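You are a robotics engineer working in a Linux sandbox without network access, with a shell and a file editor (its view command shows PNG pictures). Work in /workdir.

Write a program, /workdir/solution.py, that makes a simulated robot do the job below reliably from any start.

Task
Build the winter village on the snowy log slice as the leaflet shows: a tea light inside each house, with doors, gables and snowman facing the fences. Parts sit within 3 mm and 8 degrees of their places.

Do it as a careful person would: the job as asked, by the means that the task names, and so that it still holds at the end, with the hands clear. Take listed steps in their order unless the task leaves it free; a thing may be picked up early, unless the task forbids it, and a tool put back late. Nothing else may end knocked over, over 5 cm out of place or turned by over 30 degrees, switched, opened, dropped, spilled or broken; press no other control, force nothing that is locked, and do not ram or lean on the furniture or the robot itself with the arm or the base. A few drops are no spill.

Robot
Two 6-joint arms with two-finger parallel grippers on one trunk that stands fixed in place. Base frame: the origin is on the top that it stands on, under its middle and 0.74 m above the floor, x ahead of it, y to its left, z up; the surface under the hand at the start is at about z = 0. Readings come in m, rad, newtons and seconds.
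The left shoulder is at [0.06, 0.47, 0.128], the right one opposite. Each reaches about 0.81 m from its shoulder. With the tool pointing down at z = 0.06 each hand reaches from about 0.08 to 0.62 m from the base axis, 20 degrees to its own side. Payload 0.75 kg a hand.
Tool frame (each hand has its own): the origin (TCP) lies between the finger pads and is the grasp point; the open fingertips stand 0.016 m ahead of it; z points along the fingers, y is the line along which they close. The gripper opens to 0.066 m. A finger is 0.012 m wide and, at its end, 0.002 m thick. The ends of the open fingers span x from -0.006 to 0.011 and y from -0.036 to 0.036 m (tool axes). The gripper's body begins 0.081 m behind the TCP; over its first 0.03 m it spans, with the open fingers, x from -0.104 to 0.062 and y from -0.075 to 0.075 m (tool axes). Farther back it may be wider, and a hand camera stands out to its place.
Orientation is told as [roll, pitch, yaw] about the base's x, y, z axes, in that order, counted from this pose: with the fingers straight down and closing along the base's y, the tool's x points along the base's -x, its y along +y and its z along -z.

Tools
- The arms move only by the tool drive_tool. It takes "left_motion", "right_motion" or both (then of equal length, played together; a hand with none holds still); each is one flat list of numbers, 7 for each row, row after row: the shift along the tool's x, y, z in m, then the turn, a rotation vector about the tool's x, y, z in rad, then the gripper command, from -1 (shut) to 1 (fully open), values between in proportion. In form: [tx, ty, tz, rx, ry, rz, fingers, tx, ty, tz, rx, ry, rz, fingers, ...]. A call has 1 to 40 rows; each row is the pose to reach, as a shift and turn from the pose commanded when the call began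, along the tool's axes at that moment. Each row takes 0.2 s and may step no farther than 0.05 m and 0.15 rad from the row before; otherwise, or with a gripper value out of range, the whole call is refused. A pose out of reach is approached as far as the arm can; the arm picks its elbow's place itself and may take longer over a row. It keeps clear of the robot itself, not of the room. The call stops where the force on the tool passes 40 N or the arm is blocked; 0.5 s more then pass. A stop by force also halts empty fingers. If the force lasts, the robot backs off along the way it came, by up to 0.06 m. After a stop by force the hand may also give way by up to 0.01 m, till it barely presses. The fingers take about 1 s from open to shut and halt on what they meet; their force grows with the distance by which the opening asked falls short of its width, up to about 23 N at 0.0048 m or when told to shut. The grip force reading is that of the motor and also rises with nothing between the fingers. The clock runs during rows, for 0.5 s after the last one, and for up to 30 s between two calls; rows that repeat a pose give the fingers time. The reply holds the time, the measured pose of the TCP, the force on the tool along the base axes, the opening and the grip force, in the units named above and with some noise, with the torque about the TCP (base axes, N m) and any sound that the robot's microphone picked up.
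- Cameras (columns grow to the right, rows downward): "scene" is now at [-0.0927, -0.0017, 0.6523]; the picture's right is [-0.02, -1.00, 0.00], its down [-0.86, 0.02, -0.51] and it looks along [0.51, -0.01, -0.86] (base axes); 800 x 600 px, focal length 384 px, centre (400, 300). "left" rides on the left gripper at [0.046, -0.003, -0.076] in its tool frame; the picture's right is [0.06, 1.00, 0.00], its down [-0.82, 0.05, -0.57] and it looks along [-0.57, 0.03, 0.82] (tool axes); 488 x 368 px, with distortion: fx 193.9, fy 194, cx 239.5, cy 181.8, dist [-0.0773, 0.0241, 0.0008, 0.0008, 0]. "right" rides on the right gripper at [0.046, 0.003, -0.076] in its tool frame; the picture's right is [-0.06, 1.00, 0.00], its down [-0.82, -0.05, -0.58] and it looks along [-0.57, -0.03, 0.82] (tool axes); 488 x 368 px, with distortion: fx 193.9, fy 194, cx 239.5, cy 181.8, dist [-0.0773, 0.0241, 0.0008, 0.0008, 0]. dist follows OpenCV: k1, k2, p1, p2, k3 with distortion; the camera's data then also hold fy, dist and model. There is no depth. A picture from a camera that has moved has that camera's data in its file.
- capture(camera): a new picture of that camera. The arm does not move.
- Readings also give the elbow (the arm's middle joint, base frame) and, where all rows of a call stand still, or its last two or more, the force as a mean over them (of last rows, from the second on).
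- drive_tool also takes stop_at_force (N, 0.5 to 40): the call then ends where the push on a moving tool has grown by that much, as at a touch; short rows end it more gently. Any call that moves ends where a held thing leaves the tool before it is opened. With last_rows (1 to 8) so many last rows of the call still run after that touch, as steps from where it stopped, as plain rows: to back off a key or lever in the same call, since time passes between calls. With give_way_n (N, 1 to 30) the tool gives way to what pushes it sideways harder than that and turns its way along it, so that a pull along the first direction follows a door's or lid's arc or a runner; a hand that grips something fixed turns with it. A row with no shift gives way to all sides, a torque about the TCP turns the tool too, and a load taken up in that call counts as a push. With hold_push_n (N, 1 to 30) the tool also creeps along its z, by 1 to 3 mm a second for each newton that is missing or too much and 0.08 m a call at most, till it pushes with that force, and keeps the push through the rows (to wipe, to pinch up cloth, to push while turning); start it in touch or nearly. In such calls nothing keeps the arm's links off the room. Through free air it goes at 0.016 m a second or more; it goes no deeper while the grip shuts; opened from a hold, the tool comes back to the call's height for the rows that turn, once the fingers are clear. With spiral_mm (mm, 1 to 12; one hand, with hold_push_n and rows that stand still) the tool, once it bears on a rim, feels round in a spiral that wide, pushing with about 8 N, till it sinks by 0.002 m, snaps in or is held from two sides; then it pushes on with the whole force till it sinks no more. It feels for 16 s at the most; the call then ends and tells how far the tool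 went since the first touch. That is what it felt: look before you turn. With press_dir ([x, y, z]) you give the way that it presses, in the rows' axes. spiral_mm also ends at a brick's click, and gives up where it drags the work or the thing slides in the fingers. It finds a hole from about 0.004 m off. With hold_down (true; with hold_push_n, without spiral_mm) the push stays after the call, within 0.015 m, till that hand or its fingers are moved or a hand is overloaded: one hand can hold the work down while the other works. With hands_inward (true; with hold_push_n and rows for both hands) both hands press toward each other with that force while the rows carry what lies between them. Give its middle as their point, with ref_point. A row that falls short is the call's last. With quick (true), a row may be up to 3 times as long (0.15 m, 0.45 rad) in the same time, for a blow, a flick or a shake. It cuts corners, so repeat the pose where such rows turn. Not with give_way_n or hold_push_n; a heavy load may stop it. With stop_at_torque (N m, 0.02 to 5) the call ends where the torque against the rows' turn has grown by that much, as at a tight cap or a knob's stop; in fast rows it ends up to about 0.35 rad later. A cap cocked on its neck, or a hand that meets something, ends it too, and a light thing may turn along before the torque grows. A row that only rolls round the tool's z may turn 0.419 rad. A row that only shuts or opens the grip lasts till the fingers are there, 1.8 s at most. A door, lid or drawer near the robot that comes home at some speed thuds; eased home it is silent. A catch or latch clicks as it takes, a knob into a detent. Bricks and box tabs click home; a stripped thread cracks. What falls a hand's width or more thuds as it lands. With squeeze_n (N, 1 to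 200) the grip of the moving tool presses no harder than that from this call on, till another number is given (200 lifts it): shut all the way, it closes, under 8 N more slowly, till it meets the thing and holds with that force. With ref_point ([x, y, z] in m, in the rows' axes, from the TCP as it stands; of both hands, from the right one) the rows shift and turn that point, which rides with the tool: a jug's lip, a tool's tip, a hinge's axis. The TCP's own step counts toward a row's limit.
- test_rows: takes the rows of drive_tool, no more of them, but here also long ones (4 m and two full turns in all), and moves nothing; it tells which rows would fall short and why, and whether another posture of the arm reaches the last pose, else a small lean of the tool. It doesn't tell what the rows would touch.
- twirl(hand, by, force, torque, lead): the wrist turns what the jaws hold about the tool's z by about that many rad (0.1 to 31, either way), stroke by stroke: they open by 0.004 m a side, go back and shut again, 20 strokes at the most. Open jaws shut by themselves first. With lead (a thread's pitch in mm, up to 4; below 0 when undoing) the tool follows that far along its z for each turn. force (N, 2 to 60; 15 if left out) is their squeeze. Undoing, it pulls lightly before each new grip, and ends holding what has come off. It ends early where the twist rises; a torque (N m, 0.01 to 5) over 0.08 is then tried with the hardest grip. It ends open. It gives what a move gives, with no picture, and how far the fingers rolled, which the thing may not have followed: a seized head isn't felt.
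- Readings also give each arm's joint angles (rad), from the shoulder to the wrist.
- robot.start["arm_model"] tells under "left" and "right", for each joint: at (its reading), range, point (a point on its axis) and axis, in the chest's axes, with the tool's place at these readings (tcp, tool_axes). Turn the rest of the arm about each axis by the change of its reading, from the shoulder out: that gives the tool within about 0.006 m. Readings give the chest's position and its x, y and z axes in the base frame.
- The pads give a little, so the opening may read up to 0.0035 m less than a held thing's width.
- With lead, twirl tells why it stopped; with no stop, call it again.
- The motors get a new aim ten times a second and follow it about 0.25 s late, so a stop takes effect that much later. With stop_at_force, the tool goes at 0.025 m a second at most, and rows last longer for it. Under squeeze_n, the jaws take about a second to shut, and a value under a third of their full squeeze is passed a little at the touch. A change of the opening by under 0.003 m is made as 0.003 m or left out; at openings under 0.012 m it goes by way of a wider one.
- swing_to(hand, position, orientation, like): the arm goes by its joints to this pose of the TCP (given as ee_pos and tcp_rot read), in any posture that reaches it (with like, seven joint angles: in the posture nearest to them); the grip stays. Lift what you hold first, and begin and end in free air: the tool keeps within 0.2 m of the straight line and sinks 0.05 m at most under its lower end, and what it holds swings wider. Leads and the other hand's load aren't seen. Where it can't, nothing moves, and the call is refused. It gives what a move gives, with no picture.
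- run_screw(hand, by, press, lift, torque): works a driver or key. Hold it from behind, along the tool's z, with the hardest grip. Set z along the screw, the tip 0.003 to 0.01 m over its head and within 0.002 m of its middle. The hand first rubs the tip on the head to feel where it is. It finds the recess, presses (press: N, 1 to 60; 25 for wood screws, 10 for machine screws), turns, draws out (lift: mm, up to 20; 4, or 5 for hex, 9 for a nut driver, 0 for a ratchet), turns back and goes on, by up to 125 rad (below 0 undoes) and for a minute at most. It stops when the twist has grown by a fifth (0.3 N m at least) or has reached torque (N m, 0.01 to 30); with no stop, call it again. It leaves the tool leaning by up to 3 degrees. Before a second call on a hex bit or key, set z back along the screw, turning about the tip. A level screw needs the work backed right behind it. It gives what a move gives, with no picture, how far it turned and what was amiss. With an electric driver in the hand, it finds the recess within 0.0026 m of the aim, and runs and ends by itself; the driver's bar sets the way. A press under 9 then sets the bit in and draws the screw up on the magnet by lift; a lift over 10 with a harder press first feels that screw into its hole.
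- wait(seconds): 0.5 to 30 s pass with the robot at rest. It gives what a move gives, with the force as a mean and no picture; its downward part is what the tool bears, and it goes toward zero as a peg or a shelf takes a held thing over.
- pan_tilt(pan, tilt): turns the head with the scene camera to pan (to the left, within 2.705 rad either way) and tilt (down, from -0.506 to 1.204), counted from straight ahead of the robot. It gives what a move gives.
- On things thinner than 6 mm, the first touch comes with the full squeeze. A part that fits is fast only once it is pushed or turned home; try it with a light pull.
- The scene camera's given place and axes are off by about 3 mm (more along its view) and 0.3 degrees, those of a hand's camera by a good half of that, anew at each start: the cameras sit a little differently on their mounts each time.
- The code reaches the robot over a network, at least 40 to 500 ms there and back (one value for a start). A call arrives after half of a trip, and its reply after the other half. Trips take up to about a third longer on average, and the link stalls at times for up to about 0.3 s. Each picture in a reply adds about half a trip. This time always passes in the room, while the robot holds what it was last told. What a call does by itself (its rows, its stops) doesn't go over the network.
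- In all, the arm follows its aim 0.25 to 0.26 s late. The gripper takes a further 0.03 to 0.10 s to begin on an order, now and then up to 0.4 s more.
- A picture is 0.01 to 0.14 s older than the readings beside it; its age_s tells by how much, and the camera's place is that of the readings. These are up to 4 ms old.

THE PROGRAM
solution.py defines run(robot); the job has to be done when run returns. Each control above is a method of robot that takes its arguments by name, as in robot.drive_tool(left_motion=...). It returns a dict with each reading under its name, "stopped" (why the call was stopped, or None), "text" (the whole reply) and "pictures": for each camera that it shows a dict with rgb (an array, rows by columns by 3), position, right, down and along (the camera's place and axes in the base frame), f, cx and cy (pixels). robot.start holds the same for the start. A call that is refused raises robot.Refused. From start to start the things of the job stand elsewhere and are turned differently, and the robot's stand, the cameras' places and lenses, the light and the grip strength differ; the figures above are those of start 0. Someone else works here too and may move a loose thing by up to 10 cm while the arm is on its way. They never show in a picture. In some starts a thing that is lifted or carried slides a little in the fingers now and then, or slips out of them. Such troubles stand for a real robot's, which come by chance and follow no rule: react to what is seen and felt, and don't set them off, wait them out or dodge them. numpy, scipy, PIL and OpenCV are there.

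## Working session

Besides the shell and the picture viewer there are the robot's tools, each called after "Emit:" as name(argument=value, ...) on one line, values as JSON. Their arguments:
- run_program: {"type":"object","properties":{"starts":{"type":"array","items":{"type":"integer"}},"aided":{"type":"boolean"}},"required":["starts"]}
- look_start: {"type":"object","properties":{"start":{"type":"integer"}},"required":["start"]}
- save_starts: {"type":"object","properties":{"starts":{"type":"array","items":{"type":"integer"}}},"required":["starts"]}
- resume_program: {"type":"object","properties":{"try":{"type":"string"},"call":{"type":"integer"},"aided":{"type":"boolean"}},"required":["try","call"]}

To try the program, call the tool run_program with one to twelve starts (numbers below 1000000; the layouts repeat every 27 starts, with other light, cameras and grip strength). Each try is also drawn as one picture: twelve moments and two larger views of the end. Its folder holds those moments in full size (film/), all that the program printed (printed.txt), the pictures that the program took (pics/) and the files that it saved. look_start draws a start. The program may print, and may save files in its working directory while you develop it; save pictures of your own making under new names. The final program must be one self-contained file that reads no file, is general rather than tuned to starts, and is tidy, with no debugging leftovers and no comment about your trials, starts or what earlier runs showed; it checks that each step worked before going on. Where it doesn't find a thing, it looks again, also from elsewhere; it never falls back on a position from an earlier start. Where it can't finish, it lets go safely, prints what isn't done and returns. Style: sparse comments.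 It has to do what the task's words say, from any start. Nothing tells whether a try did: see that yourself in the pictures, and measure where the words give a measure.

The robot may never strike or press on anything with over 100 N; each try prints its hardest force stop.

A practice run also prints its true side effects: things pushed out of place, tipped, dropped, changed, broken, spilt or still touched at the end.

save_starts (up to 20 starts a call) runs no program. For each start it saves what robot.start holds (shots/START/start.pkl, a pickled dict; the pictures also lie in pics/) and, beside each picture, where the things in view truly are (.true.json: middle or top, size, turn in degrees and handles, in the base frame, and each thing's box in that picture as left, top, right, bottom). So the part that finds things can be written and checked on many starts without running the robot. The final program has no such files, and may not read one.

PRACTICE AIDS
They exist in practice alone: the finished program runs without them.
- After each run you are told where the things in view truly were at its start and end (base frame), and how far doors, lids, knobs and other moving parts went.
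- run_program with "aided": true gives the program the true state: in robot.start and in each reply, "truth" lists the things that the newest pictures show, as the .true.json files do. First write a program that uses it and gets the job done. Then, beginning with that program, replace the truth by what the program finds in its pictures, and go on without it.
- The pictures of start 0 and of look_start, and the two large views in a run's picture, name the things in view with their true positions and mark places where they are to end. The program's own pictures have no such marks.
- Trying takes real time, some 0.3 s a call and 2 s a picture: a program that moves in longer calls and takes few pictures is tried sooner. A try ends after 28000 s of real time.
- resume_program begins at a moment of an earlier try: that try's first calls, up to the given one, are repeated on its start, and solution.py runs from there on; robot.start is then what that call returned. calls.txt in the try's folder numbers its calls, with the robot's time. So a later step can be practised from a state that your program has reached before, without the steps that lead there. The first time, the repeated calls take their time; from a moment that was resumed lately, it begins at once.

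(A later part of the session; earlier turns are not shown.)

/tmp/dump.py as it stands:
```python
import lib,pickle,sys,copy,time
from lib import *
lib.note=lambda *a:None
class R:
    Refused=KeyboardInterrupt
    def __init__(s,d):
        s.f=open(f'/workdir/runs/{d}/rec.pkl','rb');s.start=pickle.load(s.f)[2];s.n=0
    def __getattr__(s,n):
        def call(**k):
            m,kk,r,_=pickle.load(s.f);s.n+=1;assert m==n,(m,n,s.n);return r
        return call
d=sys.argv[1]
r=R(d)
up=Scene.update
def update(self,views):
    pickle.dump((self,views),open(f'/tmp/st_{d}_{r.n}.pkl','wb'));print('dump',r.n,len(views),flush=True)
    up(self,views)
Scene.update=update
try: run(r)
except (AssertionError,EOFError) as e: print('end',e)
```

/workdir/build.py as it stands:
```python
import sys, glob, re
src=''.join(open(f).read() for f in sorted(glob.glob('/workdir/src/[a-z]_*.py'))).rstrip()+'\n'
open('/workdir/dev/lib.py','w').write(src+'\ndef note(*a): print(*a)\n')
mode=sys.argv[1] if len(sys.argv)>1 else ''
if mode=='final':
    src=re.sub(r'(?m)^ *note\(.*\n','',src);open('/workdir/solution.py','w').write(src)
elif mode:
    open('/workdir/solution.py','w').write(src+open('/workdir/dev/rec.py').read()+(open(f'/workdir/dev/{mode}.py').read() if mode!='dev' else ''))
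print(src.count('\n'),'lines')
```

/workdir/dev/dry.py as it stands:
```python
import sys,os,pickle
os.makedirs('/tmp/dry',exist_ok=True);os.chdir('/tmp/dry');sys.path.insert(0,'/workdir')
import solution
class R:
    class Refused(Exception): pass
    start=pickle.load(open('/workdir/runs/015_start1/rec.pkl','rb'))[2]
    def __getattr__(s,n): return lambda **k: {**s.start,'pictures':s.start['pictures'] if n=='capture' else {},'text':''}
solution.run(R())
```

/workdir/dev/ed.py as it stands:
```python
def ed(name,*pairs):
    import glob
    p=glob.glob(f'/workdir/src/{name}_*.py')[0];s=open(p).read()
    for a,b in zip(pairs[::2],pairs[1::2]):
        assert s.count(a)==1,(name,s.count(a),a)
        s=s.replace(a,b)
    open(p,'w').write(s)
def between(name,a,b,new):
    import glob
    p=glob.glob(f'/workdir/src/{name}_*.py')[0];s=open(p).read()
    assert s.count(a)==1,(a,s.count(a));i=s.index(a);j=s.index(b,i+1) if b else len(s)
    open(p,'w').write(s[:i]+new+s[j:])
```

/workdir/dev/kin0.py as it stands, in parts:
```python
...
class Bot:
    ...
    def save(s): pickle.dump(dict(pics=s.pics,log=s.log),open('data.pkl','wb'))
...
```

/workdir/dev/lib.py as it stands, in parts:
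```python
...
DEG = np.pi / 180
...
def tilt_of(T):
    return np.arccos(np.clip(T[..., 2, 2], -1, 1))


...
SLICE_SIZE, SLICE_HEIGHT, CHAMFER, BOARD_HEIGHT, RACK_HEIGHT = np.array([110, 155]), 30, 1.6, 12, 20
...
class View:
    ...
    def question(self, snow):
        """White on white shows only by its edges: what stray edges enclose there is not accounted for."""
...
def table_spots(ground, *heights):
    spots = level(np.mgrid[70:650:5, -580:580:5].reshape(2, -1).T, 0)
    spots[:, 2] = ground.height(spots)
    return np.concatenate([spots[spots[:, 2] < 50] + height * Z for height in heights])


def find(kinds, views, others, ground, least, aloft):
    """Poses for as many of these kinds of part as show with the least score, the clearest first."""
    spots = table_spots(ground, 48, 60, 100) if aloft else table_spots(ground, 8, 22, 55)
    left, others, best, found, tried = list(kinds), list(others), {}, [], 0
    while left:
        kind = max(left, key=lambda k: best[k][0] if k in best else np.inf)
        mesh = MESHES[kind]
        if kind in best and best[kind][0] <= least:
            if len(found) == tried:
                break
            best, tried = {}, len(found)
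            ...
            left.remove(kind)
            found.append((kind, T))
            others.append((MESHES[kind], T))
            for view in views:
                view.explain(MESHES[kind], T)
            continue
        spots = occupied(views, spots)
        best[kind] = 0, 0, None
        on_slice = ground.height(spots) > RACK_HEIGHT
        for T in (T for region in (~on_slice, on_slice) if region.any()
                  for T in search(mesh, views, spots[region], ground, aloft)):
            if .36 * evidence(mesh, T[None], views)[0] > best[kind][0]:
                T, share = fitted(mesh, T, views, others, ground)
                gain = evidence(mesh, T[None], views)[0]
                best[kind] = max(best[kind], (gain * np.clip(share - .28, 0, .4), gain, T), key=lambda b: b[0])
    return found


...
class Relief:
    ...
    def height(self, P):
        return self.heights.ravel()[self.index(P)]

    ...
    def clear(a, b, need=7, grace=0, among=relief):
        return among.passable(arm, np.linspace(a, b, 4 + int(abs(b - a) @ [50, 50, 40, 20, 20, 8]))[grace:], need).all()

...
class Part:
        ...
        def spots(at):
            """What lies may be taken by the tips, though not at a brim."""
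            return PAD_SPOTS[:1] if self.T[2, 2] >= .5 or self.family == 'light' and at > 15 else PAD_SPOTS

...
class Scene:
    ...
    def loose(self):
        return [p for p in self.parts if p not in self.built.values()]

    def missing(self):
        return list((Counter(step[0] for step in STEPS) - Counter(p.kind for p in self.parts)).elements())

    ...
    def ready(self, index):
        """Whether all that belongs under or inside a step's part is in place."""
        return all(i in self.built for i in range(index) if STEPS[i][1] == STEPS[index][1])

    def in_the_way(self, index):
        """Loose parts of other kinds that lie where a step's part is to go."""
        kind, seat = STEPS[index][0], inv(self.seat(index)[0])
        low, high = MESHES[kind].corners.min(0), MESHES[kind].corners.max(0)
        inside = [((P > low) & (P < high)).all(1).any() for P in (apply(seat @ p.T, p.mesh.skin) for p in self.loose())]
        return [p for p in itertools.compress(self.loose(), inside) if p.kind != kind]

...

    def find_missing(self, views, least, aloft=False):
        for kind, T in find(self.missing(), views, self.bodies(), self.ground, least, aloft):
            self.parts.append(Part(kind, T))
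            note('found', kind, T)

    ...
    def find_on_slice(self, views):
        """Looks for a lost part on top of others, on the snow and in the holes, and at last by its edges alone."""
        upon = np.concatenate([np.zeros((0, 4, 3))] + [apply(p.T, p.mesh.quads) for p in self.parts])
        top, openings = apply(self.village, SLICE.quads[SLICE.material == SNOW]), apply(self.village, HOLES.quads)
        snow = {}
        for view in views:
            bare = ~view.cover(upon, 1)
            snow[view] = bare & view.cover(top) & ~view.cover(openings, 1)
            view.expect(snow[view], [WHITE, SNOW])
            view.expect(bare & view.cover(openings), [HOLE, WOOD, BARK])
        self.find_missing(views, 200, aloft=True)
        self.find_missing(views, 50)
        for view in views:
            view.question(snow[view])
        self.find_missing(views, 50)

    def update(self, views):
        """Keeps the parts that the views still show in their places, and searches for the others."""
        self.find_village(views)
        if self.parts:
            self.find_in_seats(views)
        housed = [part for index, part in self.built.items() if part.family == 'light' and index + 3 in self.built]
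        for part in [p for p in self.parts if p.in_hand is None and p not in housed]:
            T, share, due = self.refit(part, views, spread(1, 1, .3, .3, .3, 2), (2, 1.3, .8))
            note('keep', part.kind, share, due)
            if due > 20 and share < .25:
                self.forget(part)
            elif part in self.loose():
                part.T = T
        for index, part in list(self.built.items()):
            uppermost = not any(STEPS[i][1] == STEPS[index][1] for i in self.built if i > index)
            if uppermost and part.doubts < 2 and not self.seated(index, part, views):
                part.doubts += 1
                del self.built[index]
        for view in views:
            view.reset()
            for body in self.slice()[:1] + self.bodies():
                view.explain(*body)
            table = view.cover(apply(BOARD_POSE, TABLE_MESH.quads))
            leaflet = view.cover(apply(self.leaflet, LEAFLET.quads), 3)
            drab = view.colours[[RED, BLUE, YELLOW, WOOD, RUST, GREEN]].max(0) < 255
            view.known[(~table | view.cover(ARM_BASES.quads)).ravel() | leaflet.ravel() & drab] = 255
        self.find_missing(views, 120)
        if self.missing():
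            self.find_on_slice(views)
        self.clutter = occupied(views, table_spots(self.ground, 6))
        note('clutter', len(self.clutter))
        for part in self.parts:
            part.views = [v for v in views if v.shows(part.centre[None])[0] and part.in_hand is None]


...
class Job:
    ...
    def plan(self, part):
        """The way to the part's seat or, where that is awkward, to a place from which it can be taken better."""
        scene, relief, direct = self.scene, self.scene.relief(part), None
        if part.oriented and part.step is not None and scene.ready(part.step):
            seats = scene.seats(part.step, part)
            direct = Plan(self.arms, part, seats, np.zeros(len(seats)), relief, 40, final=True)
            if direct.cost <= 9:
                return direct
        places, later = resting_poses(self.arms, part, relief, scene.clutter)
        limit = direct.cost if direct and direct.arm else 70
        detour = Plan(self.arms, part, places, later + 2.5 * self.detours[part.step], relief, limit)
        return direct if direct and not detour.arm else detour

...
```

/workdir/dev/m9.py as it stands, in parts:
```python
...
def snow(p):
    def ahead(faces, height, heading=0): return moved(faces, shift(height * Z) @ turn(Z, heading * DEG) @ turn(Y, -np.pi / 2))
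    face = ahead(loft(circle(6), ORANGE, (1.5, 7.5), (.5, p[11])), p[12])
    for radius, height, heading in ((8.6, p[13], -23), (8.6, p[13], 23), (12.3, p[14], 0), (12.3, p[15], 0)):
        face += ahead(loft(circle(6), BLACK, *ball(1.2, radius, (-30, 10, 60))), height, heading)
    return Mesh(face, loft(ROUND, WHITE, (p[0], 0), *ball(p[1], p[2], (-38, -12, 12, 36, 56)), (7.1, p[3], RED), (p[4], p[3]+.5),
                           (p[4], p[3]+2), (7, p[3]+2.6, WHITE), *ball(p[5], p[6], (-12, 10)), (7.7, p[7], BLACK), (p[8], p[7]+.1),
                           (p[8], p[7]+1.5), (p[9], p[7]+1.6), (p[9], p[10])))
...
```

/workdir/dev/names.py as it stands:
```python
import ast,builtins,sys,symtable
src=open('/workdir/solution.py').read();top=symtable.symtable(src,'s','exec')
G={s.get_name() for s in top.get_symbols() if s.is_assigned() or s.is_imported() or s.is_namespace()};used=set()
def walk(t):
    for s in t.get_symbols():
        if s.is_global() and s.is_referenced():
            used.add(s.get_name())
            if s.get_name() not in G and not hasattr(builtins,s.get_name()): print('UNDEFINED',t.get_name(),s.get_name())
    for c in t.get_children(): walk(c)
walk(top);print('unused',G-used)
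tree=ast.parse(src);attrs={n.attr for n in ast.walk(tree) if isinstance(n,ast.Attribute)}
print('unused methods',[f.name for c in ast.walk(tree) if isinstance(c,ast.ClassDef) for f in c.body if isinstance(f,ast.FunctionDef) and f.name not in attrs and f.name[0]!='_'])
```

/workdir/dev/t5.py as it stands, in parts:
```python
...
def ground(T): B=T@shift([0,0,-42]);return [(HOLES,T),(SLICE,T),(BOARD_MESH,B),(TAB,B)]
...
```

```bash
cd /workdir; grep -v "keep \|cal \|village\|clutter\|settle\|SEATED" runs/036_start312/log.txt | grep -v "found \(red\|white\|blue\|tower\|spire\|green\|teal\|fence\|lamp\|snow\)\|score \(red\|white\|blue\|tower\|spire\|green\|teal\|fence\|lamp\|snow\)\|Not done" | cut -c1-200 | head -130
```

```text
[4] board [0.2 3.0 -0.0 0.0 0.0 -0.0] 1
[38] score tea light 432.72
[38] found tea light <383.9 12.2 64.8 yaw -162.5 tilt 154.5>
[38] score tea light 1900.02
[38] score tea light 51.20
[38] found tea light <349.0 88.6 31.3 yaw -91.2 tilt 1.6>
[38] found tea light <398.6 -32.1 56.7 yaw -8.3 tilt 105.5>
[38] PLAN 1 tea light 22.21 False right 57.00 49.00 <393.8 -49.0 61.5 yaw -108.4 tilt 30.9> <126.7 143.3 26.1 yaw 136.6 tilt 48.1>
[40] look tea light [0.6 -2.4 -0.0 3.1 -0.4 -4.9] 0.32 0.32 74.27
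Setback: the tea light is no longer where it was
[40] 
[78] in seat tea light 0.55 30.04 True
[78] in seat tea light 0.12 230.22 False
[78] score tea light 305.86
[78] found tea light <401.3 -35.1 58.2 yaw -28.3 tilt 109.9>
[78] PLAN 1 tea light 22.70 False right 57.00 49.00 <396.2 -47.0 65.1 yaw 64.6 tilt 35.0> <177.2 -164.1 33.7 yaw -161.9 tilt 48.0>
[80] look tea light [-2.1 -1.5 -0.5 0.6 -0.6 0.0] 0.43 0.43 64.04
[82] look tea light [1.1 2.6 -0.2 -0.7 -0.5 0.0] 0.47 0.47 81.14
[86] grip tea light [0.8 0.3 -0.9 0.3 -0.2 -0.0] 33.80 35
[88] hold tea light [-0.1 0.3 1.7 0.1 -0.7 0.2] 0.50 [-0.6 0.3 2.6 -0.0 -1.3 0.2] 0.53 new
[88] PLAN 1 tea light 16.21 False right 34.70 48.70 <396.2 -47.5 85.2 yaw 65.1 tilt 34.7> <176.1 -164.3 33.6 yaw -161.2 tilt 48.9>
[90] hold tea light [1.1 0.3 -0.0 0.0 -0.1 0.3] 0.43 [0.4 0.2 4.0 0.0 -1.9 0.2] 0.54 new
[90] SLID
[92] lower 2 2.00 -0.23 5.50 True [182.9 -163.9]
[98] look tea light [-0.1 -0.0 0.4 -0.0 -0.0 -0.4] 0.65 0.65 69.30
[98] PLAN 1 tea light 4.09 True right 57.00 49.00 <183.7 -161.8 42.8 yaw -12.3 tilt 15.0> <388.6 12.1 62.4 yaw 59.9 tilt 15.0>
[100] look tea light [1.9 -1.7 0.5 -0.0 -0.0 -0.2] 0.68 0.68 68.22
[102] look tea light [-0.5 0.4 0.4 -0.0 -0.0 0.2] 0.70 0.70 83.68
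[105] grip tea light [-0.7 0.7 -1.3 -0.4 0.3 -0.1] 33.80 35
[107] hold tea light [0.1 0.2 0.1 -0.2 -1.0 0.0] 0.67 [0.2 0.2 0.4 -0.2 -1.9 0.0] 0.67 new
[107] PLAN 1 tea light 2.65 True right 34.80 48.80 <184.4 -166.5 63.6 yaw -12.6 tilt 15.5> <388.7 11.9 61.1 yaw 59.9 tilt 14.2>
[109] hold tea light [0.1 0.2 0.2 -0.2 -1.3 0.1] 0.54 [0.2 0.2 0.1 -0.2 -1.8 0.3] 0.55 same
[114] hold tea light [0.2 0.2 0.2 -0.3 -1.3 0.2] 0.08 [-0.6 0.3 1.0 0.0 5.0 -0.1] 0.28 new
[114] SLID
[116] hold tea light [0.2 -0.1 -0.0 -0.3 0.0 0.2] 0.11 [3.5 0.7 2.1 0.2 -12.9 0.3] 0.42 same
[116] SLID
[121] hold tea light [0.2 -0.4 0.1 0.0 -0.1 -0.1] 0.15 [1.2 -0.3 0.5 -0.8 -9.5 -0.3] 0.68 new
[121] SLID
[122] PLAN 1 tea light 8.22 True right 32.90 46.90 <389.1 15.6 69.3 yaw 60.4 tilt 7.2> <381.4 10.0 64.2 yaw -150.1 tilt 2.2>
[124] hold tea light [0.0 1.1 0.2 -0.4 -0.0 0.4] 0.12 [-3.5 0.1 -1.0 0.4 23.7 -0.0] 0.27 new
[124] SLID
[125] PLAN 1 tea light 3.11 True right 32.90 46.90 <379.3 11.0 89.8 yaw -149.4 tilt 1.7> <387.4 11.0 62.5 yaw 75.1 tilt 21.6>
[127] hold tea light [-0.7 0.1 -0.1 -0.1 0.0 0.1] 0.09 [-1.3 0.2 -0.6 0.9 -18.1 -0.0] 0.16 new
[127] width 31.90 33.80
Setback: the tea light is not in the fingers as it was
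[127] 
[161] PLAN 1 tea light 10.47 False right 32.70 46.70 <298.9 -428.5 216.7 yaw 0.3 tilt 0.9> <120.7 139.1 30.5 yaw 80.0 tilt 21.6>
[163] hold tea light [0.2 -0.2 0.0 -0.0 0.0 0.0] 0.04 [-2.1 -0.6 -2.8 -1.1 -17.5 0.3] 0.07 new
[165] lower 2 4.20 2.46 1.10 False [121.7 138.0]
[166] lower 2 7.91 6.97 0.30 False [121.3 136.4]
[167] lower 1 11.61 10.95 4.80 True [121.3 136.5]
[173] look tea light [0.0 38.2 -0.3 -0.0 -0.0 -44.9] 0.05 0.28 64.31
Setback: the tea light is no longer where it was
[173] 
[205] in seat tea light 0.43 22.25 True
[205] in seat tea light 0.13 126.93 False
[205] score tea light 951.91
[205] found tea light <120.7 149.8 18.6 yaw 173.2 tilt 86.7>
[205] PLAN 1 tea light 9.33 True left 47.00 49.00 <121.3 176.6 27.6 yaw -74.4 tilt 58.5> <380.9 12.0 59.1 yaw -180.0 tilt 30.0>
[207] look tea light [0.2 -3.1 0.3 -1.5 -0.3 0.8] 0.76 0.76 81.86
[209] look tea light [0.1 0.7 -0.1 0.7 0.3 -0.5] 0.76 0.76 88.46
[212] grip tea light [-0.8 2.0 -0.1 -0.2 -0.1 0.3] 33.70 35
[214] hold tea light [0.4 -0.1 1.0 -0.1 0.0 -0.1] 0.63 [-0.1 0.4 2.5 -1.0 -4.4 0.3] 0.67 new
[214] PLAN 1 tea light 4.76 True left 34.70 48.70 <126.1 176.3 49.5 yaw -73.9 tilt 59.1> <380.7 11.9 60.0 yaw 179.9 tilt 30.0>
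[216] hold tea light [1.1 0.2 1.1 -0.1 -0.9 -0.1] 0.63 [1.0 0.2 1.2 0.7 -5.1 0.4] 0.64 new
[221] hold tea light [1.1 0.3 1.1 -0.1 -0.9 -0.0] 0.02 [0.0 1.8 -8.1 2.9 -6.0 0.9] 0.26 new
[221] SLID
[222] PLAN 1 tea light 13.68 False left 32.10 46.10 <375.5 11.8 64.6 yaw -179.5 tilt 30.8> <412.3 477.2 19.9 yaw -19.8 tilt 36.2>
[224] hold tea light [0.1 0.2 -0.2 0.1 -0.1 0.1] 0.33 [4.6 -0.1 -5.6 -0.2 -2.8 -0.2] 0.32 same
[228] lower 2 2.00 1.53 -0.10 False [406.9 479.8]
[229] lower 1 3.50 4.15 -0.10 False [405.5 480.1]
[230] lower 1 5.00 5.36 0.10 False [405.6 479.7]
[231] lower 1 6.50 6.58 1.70 False [405.8 479.8]
[232] lower 1 8.00 6.68 3.50 True [405.8 479.8]
[238] look tea light [-0.1 0.1 -0.5 0.0 0.0 -0.1] 0.74 0.74 71.00
[238] PLAN 1 tea light 3.60 True left 57.00 49.00 <401.4 483.2 29.8 yaw 70.6 tilt 7.5> <388.4 11.1 62.3 yaw -0.2 tilt 7.5>
[240] look tea light [-1.2 0.8 -0.3 0.0 0.0 0.0] 0.73 0.73 67.08
[242] look tea light [0.3 -0.1 -0.5 0.0 0.0 0.8] 0.70 0.70 81.80
[245] grip tea light [-1.1 -0.8 -1.0 0.3 -0.0 0.2] 33.80 35
[247] hold tea light [-0.0 0.1 0.2 -0.3 -0.1 0.0] 0.72 [0.3 0.1 0.3 -0.4 -1.5 -0.3] 0.72 new
[247] PLAN 1 tea light 2.21 True left 34.80 48.80 <397.5 482.6 51.9 yaw 71.6 tilt 7.4> <387.4 11.1 61.4 yaw -0.2 tilt 7.4>
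[249] hold tea light [-0.1 0.1 0.0 -0.3 -0.6 -0.0] 0.69 [0.2 0.1 -0.2 -0.3 -1.4 -0.2] 0.69 new
[254] hold tea light [-0.6 0.1 -0.1 -0.3 -0.7 -0.1] 0.10 [1.4 -3.6 -0.4 -1.8 -23.6 -0.7] 0.52 new
[254] SLID
[255] PLAN 1 tea light 4.48 True left 32.50 46.50 <385.4 14.8 69.7 yaw 0.3 tilt 6.4> <388.2 19.2 58.8 yaw 59.1 tilt 16.2>
Setback: no free way for the hand
[255] 
[287] PLAN 1 tea light 5.79 True left 32.50 46.50 <298.6 431.6 216.0 yaw -0.1 tilt 1.1> <391.6 18.2 58.8 yaw 29.1 tilt 16.2>
Setback: no free way for the hand
[287] 
[319] PLAN 1 tea light 4.77 True left 32.30 46.30 <296.6 432.6 215.6 yaw 0.1 tilt 1.1> <384.4 18.2 58.8 yaw 89.1 tilt 16.2>
[321] hold tea light [0.2 0.7 0.0 0.0 0.0 0.1] 0.14 [0.4 2.6 0.1 1.9 -22.0 1.8] 0.19 new
[321] width 31.30 33.80
Setback: the tea light is not in the fingers as it was
[321] 
[357] PLAN 1 tea light 15.33 False left 32.30 46.30 <298.8 432.3 216.5 yaw 0.2 tilt 0.7> <125.6 135.6 26.8 yaw -70.8 tilt 16.2>
[359] hold tea light [-0.0 -0.1 0.0 -0.0 0.0 -0.0] 0.00 [0.6 0.0 -3.0 0.0 0.1 -0.0] 0.01 new
[361] lower 2 2.00 1.61 -0.10 False [121.1 143.9]
[362] lower 1 3.50 1.98 1.50 False [121.1 144.5]
[363] lower 1 5.00 5.36 -0.10 False [121.3 145.5]
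[364] lower 1 6.50 6.64 0.10 False [122.1 145.5]
[365] lower 1 8.00 7.95 0.30 False [122.0 145.0]
[366] lower 1 9.50 8.81 0.00 False [122.1 144.2]
[367] lower 1 11.00 9.31 6.60 True [122.2 144.0]
[373] look tea light [13.7 -23.6 0.0 -0.0 0.0 22.9] 0.06 0.24 66.42
Setback: the tea light is no longer where it was
[373] 
[407] in seat tea light 0.52 17.03 True
[407] in seat tea light 0.11 140.35 False
[407] score tea light 1104.58
[407] found tea light <129.7 136.9 18.4 yaw -164.6 tilt 89.4>
[407] PLAN 1 tea light 11.35 True right 57.00 49.00 <137.8 112.2 27.4 yaw 115.9 tilt 52.4> <379.3 12.0 58.0 yaw -180.0 tilt 37.5>
[409] look tea light [-2.9 2.3 0.3 0.5 0.8 0.4] 0.51 0.51 80.96
[413] look tea light [0.0 0.4 0.2 -0.6 0.0 -0.2] 0.53 0.53 88.80
[415] grip tea light [-1.0 0.3 -0.1 -0.0 -0.5 -0.1] 33.80 35
[417] hold tea light [-0.4 0.1 -0.5 -0.5 -0.2 -0.8] 0.57 [-0.3 0.2 -0.8 -1.5 0.3 -1.4] 0.59 new
[417] PLAN 1 tea light 5.03 True right 34.70 48.70 <131.2 112.3 47.2 yaw 115.5 tilt 51.6> <380.7 12.1 58.2 yaw 179.4 tilt 38.3>
[419] hold tea light [-1.2 0.4 -1.1 -0.9 -1.0 -1.4] 0.31 [0.4 0.2 0.1 1.2 -11.1 0.0] 0.38 new
[424] hold tea light [-1.2 0.4 -1.1 -0.9 -1.0 -1.4] 0.01 [1.7 -0.3 -4.1 -0.0 0.7 0.0] 0.24 new
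[424] width 33.80 33.80
Setback: the tea light is not in the fingers as it was
[424] 
[458] PLAN 1 tea light 19.09 False right 34.70 48.70 <299.3 -433.8 218.9 yaw -0.3 tilt 0.4> <373.5 -485.5 26.2 yaw -56.1 tilt 39.1>
[460] hold tea light [0.1 0.1 0.1 -0.0 -0.0 -0.0] 0.06 [18.1 1.6 8.2 0.8 -47.6 -8.5] 0.09 new
[462] lower 2 2.00 2.54 0.70 False [367.3 -479.9]
[463] lower 1 3.50 3.73 0.60 False [367.6 -480.1]
[464] lower 1 5.00 5.35 1.30 False [368.4 -480.5]
[465] lower 1 6.50 6.82 0.60 False [368.3 -480.1]
[466] lower 1 8.00 8.57 1.00 False [367.9 -479.8]
[467] lower 1 9.50 10.17 0.70 False [368.4 -479.9]
```

```bash
cd /workdir; grep "keep tea" runs/036_start312/log.txt | head -12; sed -i 's/^    up(self,views)/    if len(sys.argv)>2 and r.n>int(sys.argv[2]): sys.exit()\n    up(self,views)/' /tmp/dump.py; dev/py /tmp/dump.py 036_start312 200; cat > /tmp/e.py <<'E'
from ed import *
ed('c','def find(kinds, views, others, ground, least, aloft):','def find(kinds, views, others, ground, thorough):',
'''"""Poses for as many of these kinds of part as show with the least score, the clearest first."""''','''"""Poses for as many of these kinds of part as show, the clearest first; if thorough, also faint or perched ones."""''',
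'spots = table_spots(ground, 48, 60, 100) if aloft else table_spots(ground, 8, 22, 55)','spots, least = table_spots(ground, 8, 22, 55, *[45, 100] * thorough), 50 if thorough else 120',
'''        on_slice = ground.height(spots) > RACK_HEIGHT
        for T in (T for region in (~on_slice, on_slice) if region.any()
''','''        on_slice, high = ground.height(spots) > RACK_HEIGHT, thorough & (spots[:, 2] > ground.height(spots) + 40)
        for T in (T for region, aloft in ((~on_slice, False), (on_slice, False), (high, True)) if region.any()
''')
ed('g','def find_missing(self, views, least, aloft=False):','def find_missing(self, views, thorough):','self.ground, least, aloft)','self.ground, thorough)',
'''        self.find_missing(views, 200, aloft=True)
        self.find_missing(views, 50)
        for view in views:
            view.question(snow[view])
        self.find_missing(views, 50)
''','''        self.find_missing(views, thorough=True)
        for view in views:
            view.question(snow[view])
        self.find_missing(views, thorough=True)
''','self.find_missing(views, 120)','self.find_missing(views, thorough=False)',
'"""Looks for a lost part on top of others, on the snow and in the holes, and at last by its edges alone."""','"""Looks for a lost part on the snow and in the holes, by its colours and at last by its edges alone."""',
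'''        """Loose parts of other kinds that lie where a step's part is to go."""''','''        """Loose parts that lie where a step's part is to go; those of its own kind only if there are no others."""''',
'''        return [p for p in itertools.compress(self.loose(), inside) if p.kind != kind]''','''        parts = list(itertools.compress(self.loose(), inside))
        return [p for p in parts if p.kind != kind] or parts''',
'''            if due > 20 and share < .25:''','''            if due > 20 and share < (.36 if part in self.loose() and not part.faint else .25):''')
E
dev/py /tmp/e.py; python build.py dev; ls /tmp/st_*
```

```text
[78] keep teal fir 0.44 96.83
[78] keep tea light 0.35 371.31
[78] keep tea light 0.55 231.94
[161] keep teal fir 0.49 54.28
[161] keep tea light 0.31 268.90
[161] keep tea light 0.69 130.43
[205] keep teal fir 0.45 78.47
[205] keep tea light 0.33 176.03
[205] keep tea light 0.65 160.39
[287] keep teal fir 0.37 68.55
[287] keep tea light 0.31 249.26
[287] keep tea light 0.55 96.94
dump 37 17
Setback: the tea light is no longer where it was
dump 77 18
Setback: the tea light is not in the fingers as it was
dump 160 15
Setback: the tea light is no longer where it was
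dump 204 15
2093 lines
/tmp/st_036_start312_160.pkl
/tmp/st_036_start312_204.pkl
/tmp/st_036_start312_37.pkl
/tmp/st_036_start312_77.pkl
```

```bash
cd /workdir; cat > /tmp/e.py <<'E'
from ed import *
ed('h','''        if part.oriented and part.step is not None and scene.ready(part.step):''','''        due = part.step is not None and scene.ready(part.step) and scene.in_the_way(part.step) in ([], [part])
        if part.oriented and due:''')
E
dev/py /tmp/e.py; python build.py dev; cat > /tmp/s2.py <<'E'
import lib,pickle,sys,copy,time,os
from lib import *
np.set_printoptions(precision=1,suppress=True,linewidth=200)
sco=[]
def note(*a):
    if a[0] in('score','in seat') and a[1]=='tea light': sco.append((a[0],round(float(a[2]),2)))
lib.note=note
for f in sys.argv[1:]:
  for k in range(3):
    sc,views=pickle.load(open(f,'rb'));sco.clear();t=time.time();sc.update(views)
    print(f[-8:],sc.missing(),sco,[(q.centre,round(tilt_of(q.T)/DEG)) for q in sc.parts if q.family=='light'],round(time.time()-t),flush=True)
E
(dev/py /tmp/s2.py /tmp/st_036_start312_{37,77}.pkl > /tmp/o1.txt 2>&1 & dev/py /tmp/s2.py /tmp/st_036_start312_{160,204}.pkl > /tmp/o2.txt 2>&1;  EXTRA=1 dev/py /tmp/fg.py /tmp/st_036_start312_{77,204}.pkl >> /tmp/o2.txt 2>&1; wait); cat /tmp/o1.txt /tmp/o2.txt
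```

```text
2094 lines
2_37.pkl [] [('score', 277.35), ('score', 1881.2), ('score', 403.99)] [(array([389.2,  11.9,  48.6]), 3), (array([348.6,  88.3,  49.3]), 1), (array([394.4, -50.3,  50.8]), 111)] 27
2_37.pkl [] [('score', 1859.85), ('score', 1792.42), ('score', 393.76)] [(array([348.6,  88.3,  49.4]), 2), (array([389.2,  11.9,  48.6]), 3), (array([394.4, -50.3,  50.9]), 111)] 26
2_37.pkl [] [('score', 1857.11), ('score', 1775.06), ('score', 397.25)] [(array([348.6,  88.4,  49.5]), 1), (array([389.2,  11.9,  48.6]), 3), (array([394.4, -50.3,  50.9]), 111)] 26
2_77.pkl [] [('in seat', 0.55), ('in seat', 0.12), ('score', 1846.31), ('score', 366.1)] [(array([348.6,  88.3,  50.1]), 0), (array([388.2,  11.8,  49.8]), 3), (array([394. , -50.4,  52.1]), 110)] 8
2_77.pkl [] [('in seat', 0.55), ('in seat', 0.12), ('score', 1896.74), ('score', 361.38)] [(array([348.6,  88.3,  50.1]), 0), (array([388.2,  11.7,  49.9]), 3), (array([394.1, -50.5,  51.9]), 110)] 8
2_77.pkl [] [('in seat', 0.55), ('in seat', 0.12), ('score', 1804.13), ('score', 386.54)] [(array([348.6,  88.3,  50.1]), 0), (array([388.2,  11.8,  49.8]), 3), (array([394.2, -50.3,  51.6]), 114)] 8
_160.pkl [] [('score', 153.53)] [(array([348.8,  88.4,  49.9]), 0), (array([ 294.9, -427.5,  204.9]), 22), (array([388.1,  12.1,  49.2]), 1)] 3
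_160.pkl [] [('score', 175.97)] [(array([348.8,  88.4,  49.9]), 0), (array([ 294.9, -427.5,  204.9]), 22), (array([388.1,  12.1,  49.2]), 1)] 3
_160.pkl [] [('score', 175.9)] [(array([348.8,  88.4,  49.9]), 0), (array([ 294.9, -427.5,  204.9]), 22), (array([388.1,  12.1,  49.2]), 1)] 3
_204.pkl [] [('in seat', 0.43), ('in seat', 0.13), ('score', 874.2), ('score', 1301.73)] [(array([348.7,  88.3,  49.9]), 0), (array([119.4, 167.8,  19.7]), 87), (array([388.1,  12. ,  49.1]), 4)] 6
_204.pkl [] [('in seat', 0.43), ('in seat', 0.13), ('score', 884.14), ('score', 1323.28)] [(array([348.7,  88.3,  49.9]), 0), (array([119.4, 167.8,  19.7]), 87), (array([388.1,  12. ,  49. ]), 4)] 6
_204.pkl [] [('in seat', 0.43), ('in seat', 0.13), ('score', 554.24), ('score', 1267.28)] [(array([348.7,  88.3,  49.9]), 0), (array([121.4, 150.4,  18.9]), 90), (array([388.1,  12. ,  49.1]), 4)] 6
/tmp/st_036_start312_77.pkl 1 [] [(2, 1946), (2, 342)] [('tea light', array([394.2, -49.9,  52.3]), 112)]
   extra tea light [] [] 7
   extra green fir [] [] 7
   extra teal fir [] [] 6
   extra lamp [] [] 6
   extra snowman [] [] 8
   extra fence [] [] 5
   extra spire [] [] 7
   extra white roof [] [] 6
   extra tower [] [] 7
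/tmp/st_036_start312_204.pkl 1 [] [(1, 904), (2, 1313)] [('tea light', array([388.1,  12. ,  49. ]), 4)]
   extra tea light [] [] 6
   extra green fir [] [] 5
   extra teal fir [] [] 5
   extra lamp [] [] 5
   extra snowman [] [] 6
   extra fence [] [] 4
   extra spire [] [] 5
   extra white roof [] [] 5
   extra tower [] [] 5
```

```bash
cd /workdir; python build.py x3 && python dev/names.py; timeout 200 python dev/dry.py | tail -2; awk 'length>120 && !/note\(/' src/*.py
```

```text
2094 lines
unused {'run'}
unused methods []
END calls 153 wall 47 in calls 0
```

Emit:
resume_program(try="033_start312", call=154)

```text
start 312: the program ran to its end; ended at 2102 s after 893 calls; force stops 0; side effects: none; picture: runs/037_start312/film.png
truly, at the start (base frame, m): snowy log slice middle [0.33, 0.0, 0.027], turned -90.0 degrees; battery tea light middle [0.127, 0.336, 0.018], turned -6.0 degrees; red cottage middle [0.382, 0.353, 0.035], turned 13.0 degrees; red gabled roof middle [0.471, -0.418, 0.026], turned 98.0 degrees; battery tea light middle [0.145, 0.073, 0.024], turned -71.0 degrees; white chapel middle [0.467, 0.286, 0.035], turned -148.0 degrees; white gabled roof middle [0.402, -0.275, 0.032], turned 102.0 degrees; battery tea light middle [0.144, 0.243, 0.024], turned -59.0 degrees; blue cottage middle [0.294, 0.345, 0.035], turned -95.0 degrees; blue gabled roof middle [0.279, -0.359, 0.032], turned 7.0 degrees; clock tower middle [0.363, 0.19, 0.058], turned 22.0 degrees; tower spire middle [0.278, -0.19, 0.041], turned -162.0 degrees; green village fir middle [0.375, 0.286, 0.055], turned -9.0 degrees; green village fir middle [0.31, 0.205, 0.055], turned -90.0 degrees; teal village fir middle [0.367, -0.384, 0.043],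 turned -30.0 degrees; picket fence middle [0.21, -0.255, 0.029], turned -90.0 degrees
truly, at the end (base frame, m): snowy log slice middle [0.331, 0.0, 0.027], turned -90.0 degrees; red cottage middle [0.349, 0.089, 0.059], turned -90.0 degrees; red gabled roof middle [0.35, 0.089, 0.095], turned 90.0 degrees; white chapel middle [0.389, 0.013, 0.059], turned -90.0 degrees; white gabled roof middle [0.389, 0.013, 0.095], turned 90.0 degrees; blue cottage middle [0.347, -0.094, 0.059], turned -90.0 degrees; blue gabled roof middle [0.347, -0.093, 0.095], turned 90.0 degrees; clock tower middle [0.396, -0.041, 0.078], turned -91.0 degrees; tower spire middle [0.397, -0.041, 0.143], turned -92.0 degrees; green village fir middle [0.405, 0.068, 0.075], turned -27.0 degrees; green village fir middle [0.293, 0.112, 0.075], turned -104.0 degrees; teal village fir middle [0.287, -0.108, 0.063], turned 21.0 degrees; picket fence middle [0.257, 0.049, 0.049], turned -90.0 degrees; picket fence middle [0.257, -0.047, 0.049], turned -90.0 degrees; little snowman middle [0.308, 0.023, 0.06], turned -89.0 degrees; model street lantern middle [0.312, -0.029, 0.069], turned -61.0 degrees
[892] clutter 278
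END calls 892 wall 1904 in calls 1793
```

```bash
cd /workdir; grep -B2 "Setback\|Error" runs/037_start312/log.txt | cut -c1-200; grep "PLAN" runs/037_start312/log.txt | awk '{print $3}' | uniq -c | tr '\n' ' '; grep -c PECK runs/037_start312/log.txt; rm /tmp/st_036*; dev/py /tmp/dump.py 037_start312; ls /tmp/st_*
```

```text
[63] PLAN 2 tea light 2.66 True right 57.00 49.00 <374.8 -490.4 28.5 yaw -9.9 tilt 0.0> <348.5 -91.8 62.0 yaw 44.9 tilt 0.0>
[65] look tea light [-0.2 -0.6 -0.0 -0.0 -0.0 -0.0] 0.03 0.03 66.58
Setback: the tea light is no longer where it was
--
[280] hold red roof [0.9 0.2 0.8 -0.1 2.8 0.4] 0.82 [1.6 0.4 0.8 -0.6 5.9 0.2] 0.77 new
[280] PLAN 6 red roof 3.39 True right 51.20 65.20 <497.8 -479.0 43.9 yaw -28.8 tilt 30.3> <347.5 85.6 101.3 yaw 90.6 tilt 32.7>
Setback: stopped in row 4 (right hand): the held thing left the tool; the commanded pose is now the measured one
--
[372] hold white roof [-0.2 -0.1 -1.2 0.6 0.1 0.3] 0.55 [-0.1 -0.0 -1.4 0.6 -0.2 0.3] 0.56 new
[372] village [327.3 0.1 42.0 -0.3 0.4 -0.2] 0.50
Setback: the white house is no longer in its place
--
[714] SEATED fence [-0.2 1.1 1.0 -0.2 1.3 -0.3] 0.32 [0.4 0.9 0.1 -0.2 0.2 -0.2] 0.31
[716] look fence [1.3 2.8 0.1 0.0 0.0 -4.0] 0.19 0.19 275.95
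Setback: the fence is no longer where it was
--
[763] hold fence [-0.2 0.1 -0.1 -0.7 -1.6 0.5] 0.44 [-0.2 0.2 -0.0 -1.3 -1.8 0.5] 0.44 new
[763] PLAN 17 fence 2.00 True right 56.40 66.00 <209.8 -347.8 66.9 yaw 0.2 tilt 7.9> <259.0 -47.5 63.6 yaw 0.2 tilt 5.9>
Setback: stopped in row 11 (right hand): the held thing left the tool; the commanded pose is now the measured one
      5 2       2 3       2 4       2 5       6 6       3 7       2 8       2 9       2 10       2 11       2 12       2 13       2 14       2 15       2 16       6 17 18
dump 37 17
Setback: the tea light is no longer where it was
dump 102 18
Setback: stopped in row 4 (right hand): the held thing left the tool; the commanded pose is now the measured one
dump 318 17
Setback: the white house is no longer in its place
dump 409 17
Setback: the fence is no longer where it was
dump 753 18
Setback: stopped in row 11 (right hand): the held thing left the tool; the commanded pose is now the measured one
dump 801 17
dump 891 17
/tmp/st_037_start312_102.pkl
/tmp/st_037_start312_318.pkl
/tmp/st_037_start312_37.pkl
/tmp/st_037_start312_409.pkl
/tmp/st_037_start312_753.pkl
/tmp/st_037_start312_801.pkl
/tmp/st_037_start312_891.pkl
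```

```bash
cd /workdir; awk '{n=substr($1,2)+0} (n>=38&&n<=66)|| (n>=360&&n<=373) || (n>=690&&n<=716) || n==754 || n==103 || n==802' runs/037_start312/log.txt | grep -v "keep\|cal \|\[38\] score\|\[38\] found" | cut -c1-190; ls runs/037_start312/ov | awk -F_ '($1>=55&&$1<=66)||($1>=368&&$1<=373)||($1>=700&&$1<=717)' | tr '\n' ' '
```

```text
[38] find village 0.80 <328.5 0.1 42.0 yaw -0.1 tilt 0.0>
[38] clutter 240
[38] SEATED tea light [0.1 0.3 -0.7 0.1 -0.8 4.3] 0.62 [0.0 0.3 -0.1 0.0 -0.0 4.4] 0.60
[38] SEATED tea light [0.6 -0.1 -1.6 1.0 -2.7 7.4] 0.60 [0.3 -0.1 -0.2 0.0 -0.0 7.4] 0.55
[38] PLAN 2 tea light 23.02 False right 57.00 49.00 <395.0 -50.8 61.3 yaw -114.2 tilt 29.2> <377.7 -490.3 25.3 yaw 78.2 tilt 55.5>
[40] look tea light [-1.6 -0.4 -0.3 1.9 -0.6 -1.5] 0.39 0.39 73.55
[41] settle [-0.5 -1.1 -0.6 0.1 0.2 -0.0] [0.0 0.0 0.0 -5.1 5.4 0.0] [0.8 18.0 8.6 5.6 -4.7 -6.0]
[42] look tea light [0.9 -0.0 -0.7 -0.0 -1.6 0.1] 0.42 0.42 91.93
[43] settle [0.6 -0.7 -1.2 0.1 -0.2 -0.2] [0.0 0.0 0.0 -10.0 0.0 10.1] [1.8 17.7 7.8 2.4 -7.8 -2.0]
[44] settle [0.2 -0.0 0.1 0.2 0.0 0.3] [0.0 0.0 0.0 0.0 0.0 0.0] [-0.1 17.9 0.5 -2.5 4.7 0.3]
[45] grip tea light [-0.2 0.9 0.1 0.1 0.2 -0.2] 33.80 35
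[47] hold tea light [-0.2 0.4 0.8 0.0 0.3 0.1] 0.43 [-2.0 0.2 5.8 -0.4 1.2 0.1] 0.53 new
[47] SLID
[47] PLAN 2 tea light 16.49 False right 34.70 48.70 <392.2 -55.0 79.7 yaw -115.9 tilt 31.0> <376.8 -496.6 26.5 yaw 78.9 tilt 56.8>
[49] hold tea light [-0.1 0.3 -0.5 -0.1 -0.0 -0.3] 0.31 [0.2 0.2 -1.1 -0.0 -0.2 -0.3] 0.31 new
[50] settle [1.1 -2.6 4.4 -0.1 -0.3 -0.1] [-5.0 -15.3 0.0 0.0 0.0 9.6] [-4.0 12.3 2.1 -5.4 -0.7 0.0]
[51] settle [1.2 -2.5 3.7 -0.2 -0.7 0.3] [-4.7 -13.2 0.0 0.0 0.0 0.0] [-4.0 -16.6 1.1 -3.3 -1.3 2.9]
[52] settle [0.5 -0.7 0.7 -0.1 -0.4 0.5] [0.0 -2.8 0.0 0.0 0.0 -7.0] [-2.7 -16.6 2.6 -2.1 -4.5 -1.4]
[53] lower 2 2.00 -0.29 0.90 False [376.1 -486.2]
[54] lower 1 3.50 1.38 0.80 False [375.3 -485.3]
[55] lower 1 5.00 2.69 1.00 False [375.3 -484.0]
[56] lower 1 6.50 4.34 3.00 False [376.6 -485.5]
[57] lower 1 8.00 4.36 3.40 True [376.8 -485.6]
[63] look tea light [-2.5 -4.4 -1.5 0.0 0.0 1.8] 0.52 0.52 63.92
[63] PLAN 2 tea light 2.66 True right 57.00 49.00 <374.8 -490.4 28.5 yaw -9.9 tilt 0.0> <348.5 -91.8 62.0 yaw 44.9 tilt 0.0>
[65] look tea light [-0.2 -0.6 -0.0 -0.0 -0.0 -0.0] 0.03 0.03 66.58
[65] 
[103] find village 0.80 <328.5 0.2 42.1 yaw -0.1 tilt 0.0>
[103] in seat tea light 0.12 192.88 False
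[103] SEATED tea light [0.0 0.5 -0.4 0.3 -1.2 4.7] 0.62 [0.0 0.5 -0.1 0.0 -0.1 4.7] 0.61
[103] SEATED tea light [0.4 -0.1 -1.0 1.1 -1.6 -7.4] 0.62 [0.3 -0.1 -0.1 0.1 -0.1 -7.4] 0.59
[103] score tea light 1640.96
[103] found tea light <307.0 -449.5 0.0 yaw -23.6 tilt 0.0>
[103] clutter 196
[103] PLAN 2 tea light 2.72 True right 57.00 49.00 <308.9 -447.2 30.0 yaw 51.4 tilt 0.0> <348.5 -91.7 62.0 yaw 44.9 tilt 0.0>
[360] hold white roof [-0.1 -0.1 0.1 0.3 -0.7 0.2] 0.58 [0.1 0.6 -1.9 2.8 -1.9 0.3] 0.47 same
[360] village [327.7 0.0 42.4 -0.2 0.3 -0.1] 0.69
[360] settle [-1.2 -0.4 0.1 -0.3 -0.1 0.3] [0.0 0.0 0.0 3.3 4.6 -4.9] [2.3 19.1 6.2 4.1 -7.7 -4.5]
[361] settle [1.2 1.0 -0.1 -0.1 -0.6 -0.2] [0.0 0.0 0.0 0.0 -6.6 0.0] [2.5 17.3 1.7 1.4 2.5 -0.9]
[362] settle [0.6 -0.2 -0.0 -0.3 -0.4 -0.4] [0.0 0.0 0.0 -2.9 0.0 6.2] [1.7 19.1 3.4 1.9 -6.0 2.0]
[363] settle [-1.2 -2.0 0.2 -0.5 -0.0 -0.2] [0.0 0.0 0.0 0.0 9.9 4.1] [1.1 15.1 9.7 -2.9 -1.8 4.6]
[364] settle [-0.4 1.8 -0.1 0.3 -0.3 0.1] [0.0 0.0 0.0 5.8 -5.3 0.0] [1.4 16.5 3.1 3.3 2.6 2.0]
[365] settle [-0.4 0.7 -0.0 0.2 -0.3 0.1] [0.0 0.0 0.0 3.4 0.0 0.0] [0.8 16.6 6.8 5.6 -7.7 0.8]
[366] lower 2 4.50 3.03 -0.60 False [388.9 12.5]
[367] lower 2 8.50 3.26 1.50 False [389.6 14.0]
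[368] lower 2 12.50 3.59 5.30 True [390.0 14.5]
[369] lower 11 12.50 6.33 5.10 False [389.5 14.4]
[370] lower 3 16.50 6.71 5.30 True [389.6 15.4]
[372] hold white roof [-0.2 -0.1 -1.2 0.6 0.1 0.3] 0.55 [-0.1 -0.0 -1.4 0.6 -0.2 0.3] 0.56 new
[372] village [327.3 0.1 42.0 -0.3 0.4 -0.2] 0.50
[372] 
[690] settle [-0.8 -1.0 -1.4 -0.1 -0.0 -0.1] [0.0 2.8 0.0 0.0 0.0 0.0] [-1.5 23.0 2.5 2.6 1.5 -0.7]
[691] hold fence [0.8 0.2 1.5 -0.1 -2.8 -0.4] 0.30 [0.4 0.3 3.0 -0.1 -2.6 -0.0] 0.32 new
[691] village [328.9 0.7 44.6 -0.2 -0.3 -0.2] 0.50
[691] settle [-1.2 0.1 0.0 0.8 2.7 -0.8] [-17.2 0.0 0.0 46.5 0.0 -7.2] [-1.5 23.0 2.5 2.6 1.5 -0.7]
[692] settle [-0.1 1.0 -0.1 0.1 0.4 -0.3] [0.0 0.0 0.0 0.0 -4.0 6.5] [-3.1 20.7 -2.8 5.6 2.4 -0.5]
[693] settle [0.2 1.0 -0.1 -0.1 0.2 -0.1] [0.0 0.0 0.0 0.0 -4.2 0.0] [-0.9 21.2 -4.7 -1.4 -5.8 5.0]
[694] settle [0.2 -0.3 0.0 -0.2 0.2 -0.1] [0.0 0.0 0.0 0.0 0.0 0.0] [-1.5 17.1 1.0 -2.0 -7.1 2.4]
[695] lower 1 4.41 0.39 4.00 True [256.8 49.3]
[696] lower 11 4.41 7.35 -0.40 False [257.5 48.1]
[697] lower 1 8.31 9.38 10.60 True [258.1 49.5]
[699] hold fence [1.4 0.3 1.0 -0.2 1.4 -0.4] 0.33 [1.2 0.3 1.7 -0.7 4.8 -0.5] 0.35 same
[699] village [328.3 0.3 43.0 -0.2 -0.2 -0.0] 0.51
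[699] PECK fence 0 [258.6 48.3] 10 [-0.7 0.8 4.5 -0.6 4.0 -0.1]
[700] settle [-1.3 -0.4 2.2 0.1 0.0 0.1] [0.0 -4.3 0.0 4.3 4.2 0.0] [3.2 -22.9 6.6 -2.2 -2.1 2.6]
[701] settle [1.2 1.7 1.6 0.6 -0.4 0.3] [0.0 -2.7 0.0 -3.1 -8.1 0.0] [1.1 -22.4 5.4 2.6 0.7 -0.0]
[702] settle [-0.4 0.1 -0.1 0.1 0.0 0.1] [0.0 0.0 0.0 0.0 0.0 0.0] [0.9 -20.3 4.1 -1.9 -4.1 1.3]
[703] hold fence [1.4 0.3 0.8 -0.2 2.8 -0.2] 0.37 [0.9 0.3 2.0 -0.7 4.2 -0.2] 0.37 same
[703] village [328.6 0.5 43.7 -0.3 -0.2 -0.2] 0.51
[703] settle [0.4 1.0 -0.2 0.4 -1.6 0.2] [0.0 0.0 0.0 0.0 -4.8 0.0] [0.9 -20.3 4.1 -1.9 -4.1 1.3]
[704] settle [-0.2 -0.4 0.1 0.1 -1.5 0.1] [0.0 0.0 0.0 0.0 0.0 0.0] [1.2 -19.5 3.9 -2.0 -3.4 1.7]
[705] lower 2 4.40 -0.22 2.50 False [256.1 50.2]
[706] lower 2 8.31 5.52 1.40 False [255.7 49.0]
[707] lower 2 12.21 8.33 2.40 False [255.8 49.1]
[708] lower 2 16.11 8.44 6.70 True [255.8 49.6]
[710] hold fence [1.4 0.2 1.1 -0.4 4.2 -0.2] 0.33 [1.0 0.2 1.9 -0.6 5.0 -0.2] 0.35 same
[710] village [328.2 0.8 43.3 -0.2 -0.1 -0.1] 0.52
[710] PECK fence 1 [256.7 48.9] 10 [-1.2 0.7 2.2 -0.4 3.2 -0.2]
[714] village [329.0 0.3 43.2 -0.1 -0.2 -0.1] 0.53
[714] SEATED fence [-0.2 1.1 1.0 -0.2 1.3 -0.3] 0.32 [0.4 0.9 0.1 -0.2 0.2 -0.2] 0.31
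[716] look fence [1.3 2.8 0.1 0.0 0.0 -4.0] 0.19 0.19 275.95
[716] 
[754] find village 0.53 <329.3 0.2 42.3 yaw -0.3 tilt 0.0>
[754] in seat fence 0.28 1111.91 False
[754] SEATED red roof [1.0 0.8 1.3 0.2 -0.4 0.2] 0.58 [1.0 0.7 1.0 0.3 -0.2 0.1] 0.58
[754] SEATED white roof [0.6 -0.6 1.8 1.2 0.2 0.7] 0.58 [0.8 -0.5 1.0 0.7 0.2 0.7] 0.57
[754] SEATED blue roof [0.6 0.5 1.0 0.7 -0.4 0.2] 0.60 [0.6 0.5 0.7 0.2 -0.1 0.0] 0.60
[754] SEATED spire [1.2 0.2 0.5 -0.0 1.8 -2.1] 0.57 [0.8 0.3 0.4 -0.1 0.4 -1.9] 0.55
[754] SEATED green fir [-0.6 1.0 0.8 -1.6 -0.1 0.1] 0.46 [-0.3 0.6 0.1 -0.3 0.1 0.1] 0.41
[754] SEATED green fir [-1.0 0.2 1.6 0.1 -1.2 -2.6] 0.54 [-0.6 -0.0 0.3 0.1 -0.1 -2.6] 0.51
[754] SEATED teal fir [0.1 -0.3 -1.0 -0.6 -1.0 1.8] 0.63 [-0.0 -0.1 -0.1 0.0 -0.0 1.9] 0.61
[754] SEATED lamp [-0.3 2.4 -0.3 3.8 0.1 -2.1] 0.43 [-0.4 0.3 -0.2 -0.1 0.2 -2.1] 0.47
[754] SEATED snowman [-0.4 0.4 0.3 0.0 0.5 2.3] 0.43 [-0.2 0.4 0.2 -0.1 0.1 2.4] 0.43
[754] clutter 227
[754] SEATED fence [-0.6 0.2 0.4 -1.5 4.1 -0.3] 0.27 [0.2 0.1 0.1 -0.1 -0.1 -0.1] 0.28
[754] PLAN 17 fence 4.29 True right 66.00 66.00 <211.1 -345.9 43.5 yaw -0.1 tilt 8.4> <258.7 -47.5 63.8 yaw -0.3 tilt 7.5>
[802] find village 0.56 <329.1 0.2 42.3 yaw -0.3 tilt 0.0>
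[802] in seat fence 0.11 466.59 False
[802] SEATED red roof [1.0 0.7 1.2 0.6 -0.6 -0.0] 0.63 [1.0 0.6 0.9 0.5 -0.3 -0.0] 0.63
[802] SEATED white roof [0.6 -0.7 2.1 1.3 0.0 0.6] 0.59 [0.9 -0.5 1.2 0.8 0.1 0.7] 0.57
[802] SEATED blue roof [0.7 0.6 1.0 0.9 -0.5 0.0] 0.59 [0.7 0.5 0.7 0.4 -0.2 -0.1] 0.59
[802] SEATED spire [1.2 0.3 0.5 -0.1 1.8 -2.3] 0.56 [0.9 0.4 0.5 -0.2 0.4 -2.0] 0.56
[802] SEATED green fir [-0.4 0.8 1.1 -1.7 0.9 -0.7] 0.44 [-0.0 0.1 0.1 -0.1 0.2 -0.8] 0.40
[802] SEATED green fir [-0.8 -0.2 1.4 0.3 -0.4 -2.5] 0.60 [-0.6 -0.2 0.4 0.1 -0.1 -2.5] 0.59
[802] SEATED teal fir [0.1 -0.3 -1.2 -0.3 -0.7 1.7] 0.67 [0.1 -0.1 -0.2 0.0 -0.0 1.7] 0.64
[802] SEATED lamp [-0.5 -0.0 -0.4 -0.6 0.7 -2.4] 0.52 [-0.3 0.1 -0.1 -0.2 0.2 -2.4] 0.52
[802] SEATED snowman [-0.3 0.1 0.5 -0.2 0.6 1.4] 0.45 [-0.1 0.2 0.3 -0.1 0.1 1.4] 0.46
[802] SEATED fence [-0.9 0.1 1.9 0.0 2.8 0.0] 0.34 [-0.1 0.2 0.3 0.0 -0.1 0.1] 0.33
[802] score fence 808.88
[802] found fence <264.1 -209.0 14.5 yaw 1.0 tilt 89.8>
[802] clutter 278
[802] PLAN 17 fence 41.48 False right 66.00 66.00 <288.0 -208.4 30.1 yaw 1.2 tilt 0.4> <383.5 -356.1 29.5 yaw -60.0 tilt 0.0>
0063_look.jpg 0065_look.jpg 0372_hold.jpg 0703_hold.jpg 0710_hold.jpg 0714_SEATED.jpg 0716_look.jpg 
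```

```bash
cd /workdir; python - <<'E'
from PIL import Image
d='runs/037_start312/ov/'
ims=[Image.open(d+f) for f in '0063_look.jpg 0372_hold.jpg 0703_hold.jpg 0710_hold.jpg 0714_SEATED.jpg 0716_look.jpg'.split()]
m=Image.new('RGB',(1500,1000))
for i,im in enumerate(ims): m.paste(im.resize((500,500),Image.BICUBIC),((i%3)*500,(i//3)*500))
m.save('/tmp/a.png')
E
```

```text
(no output)
```

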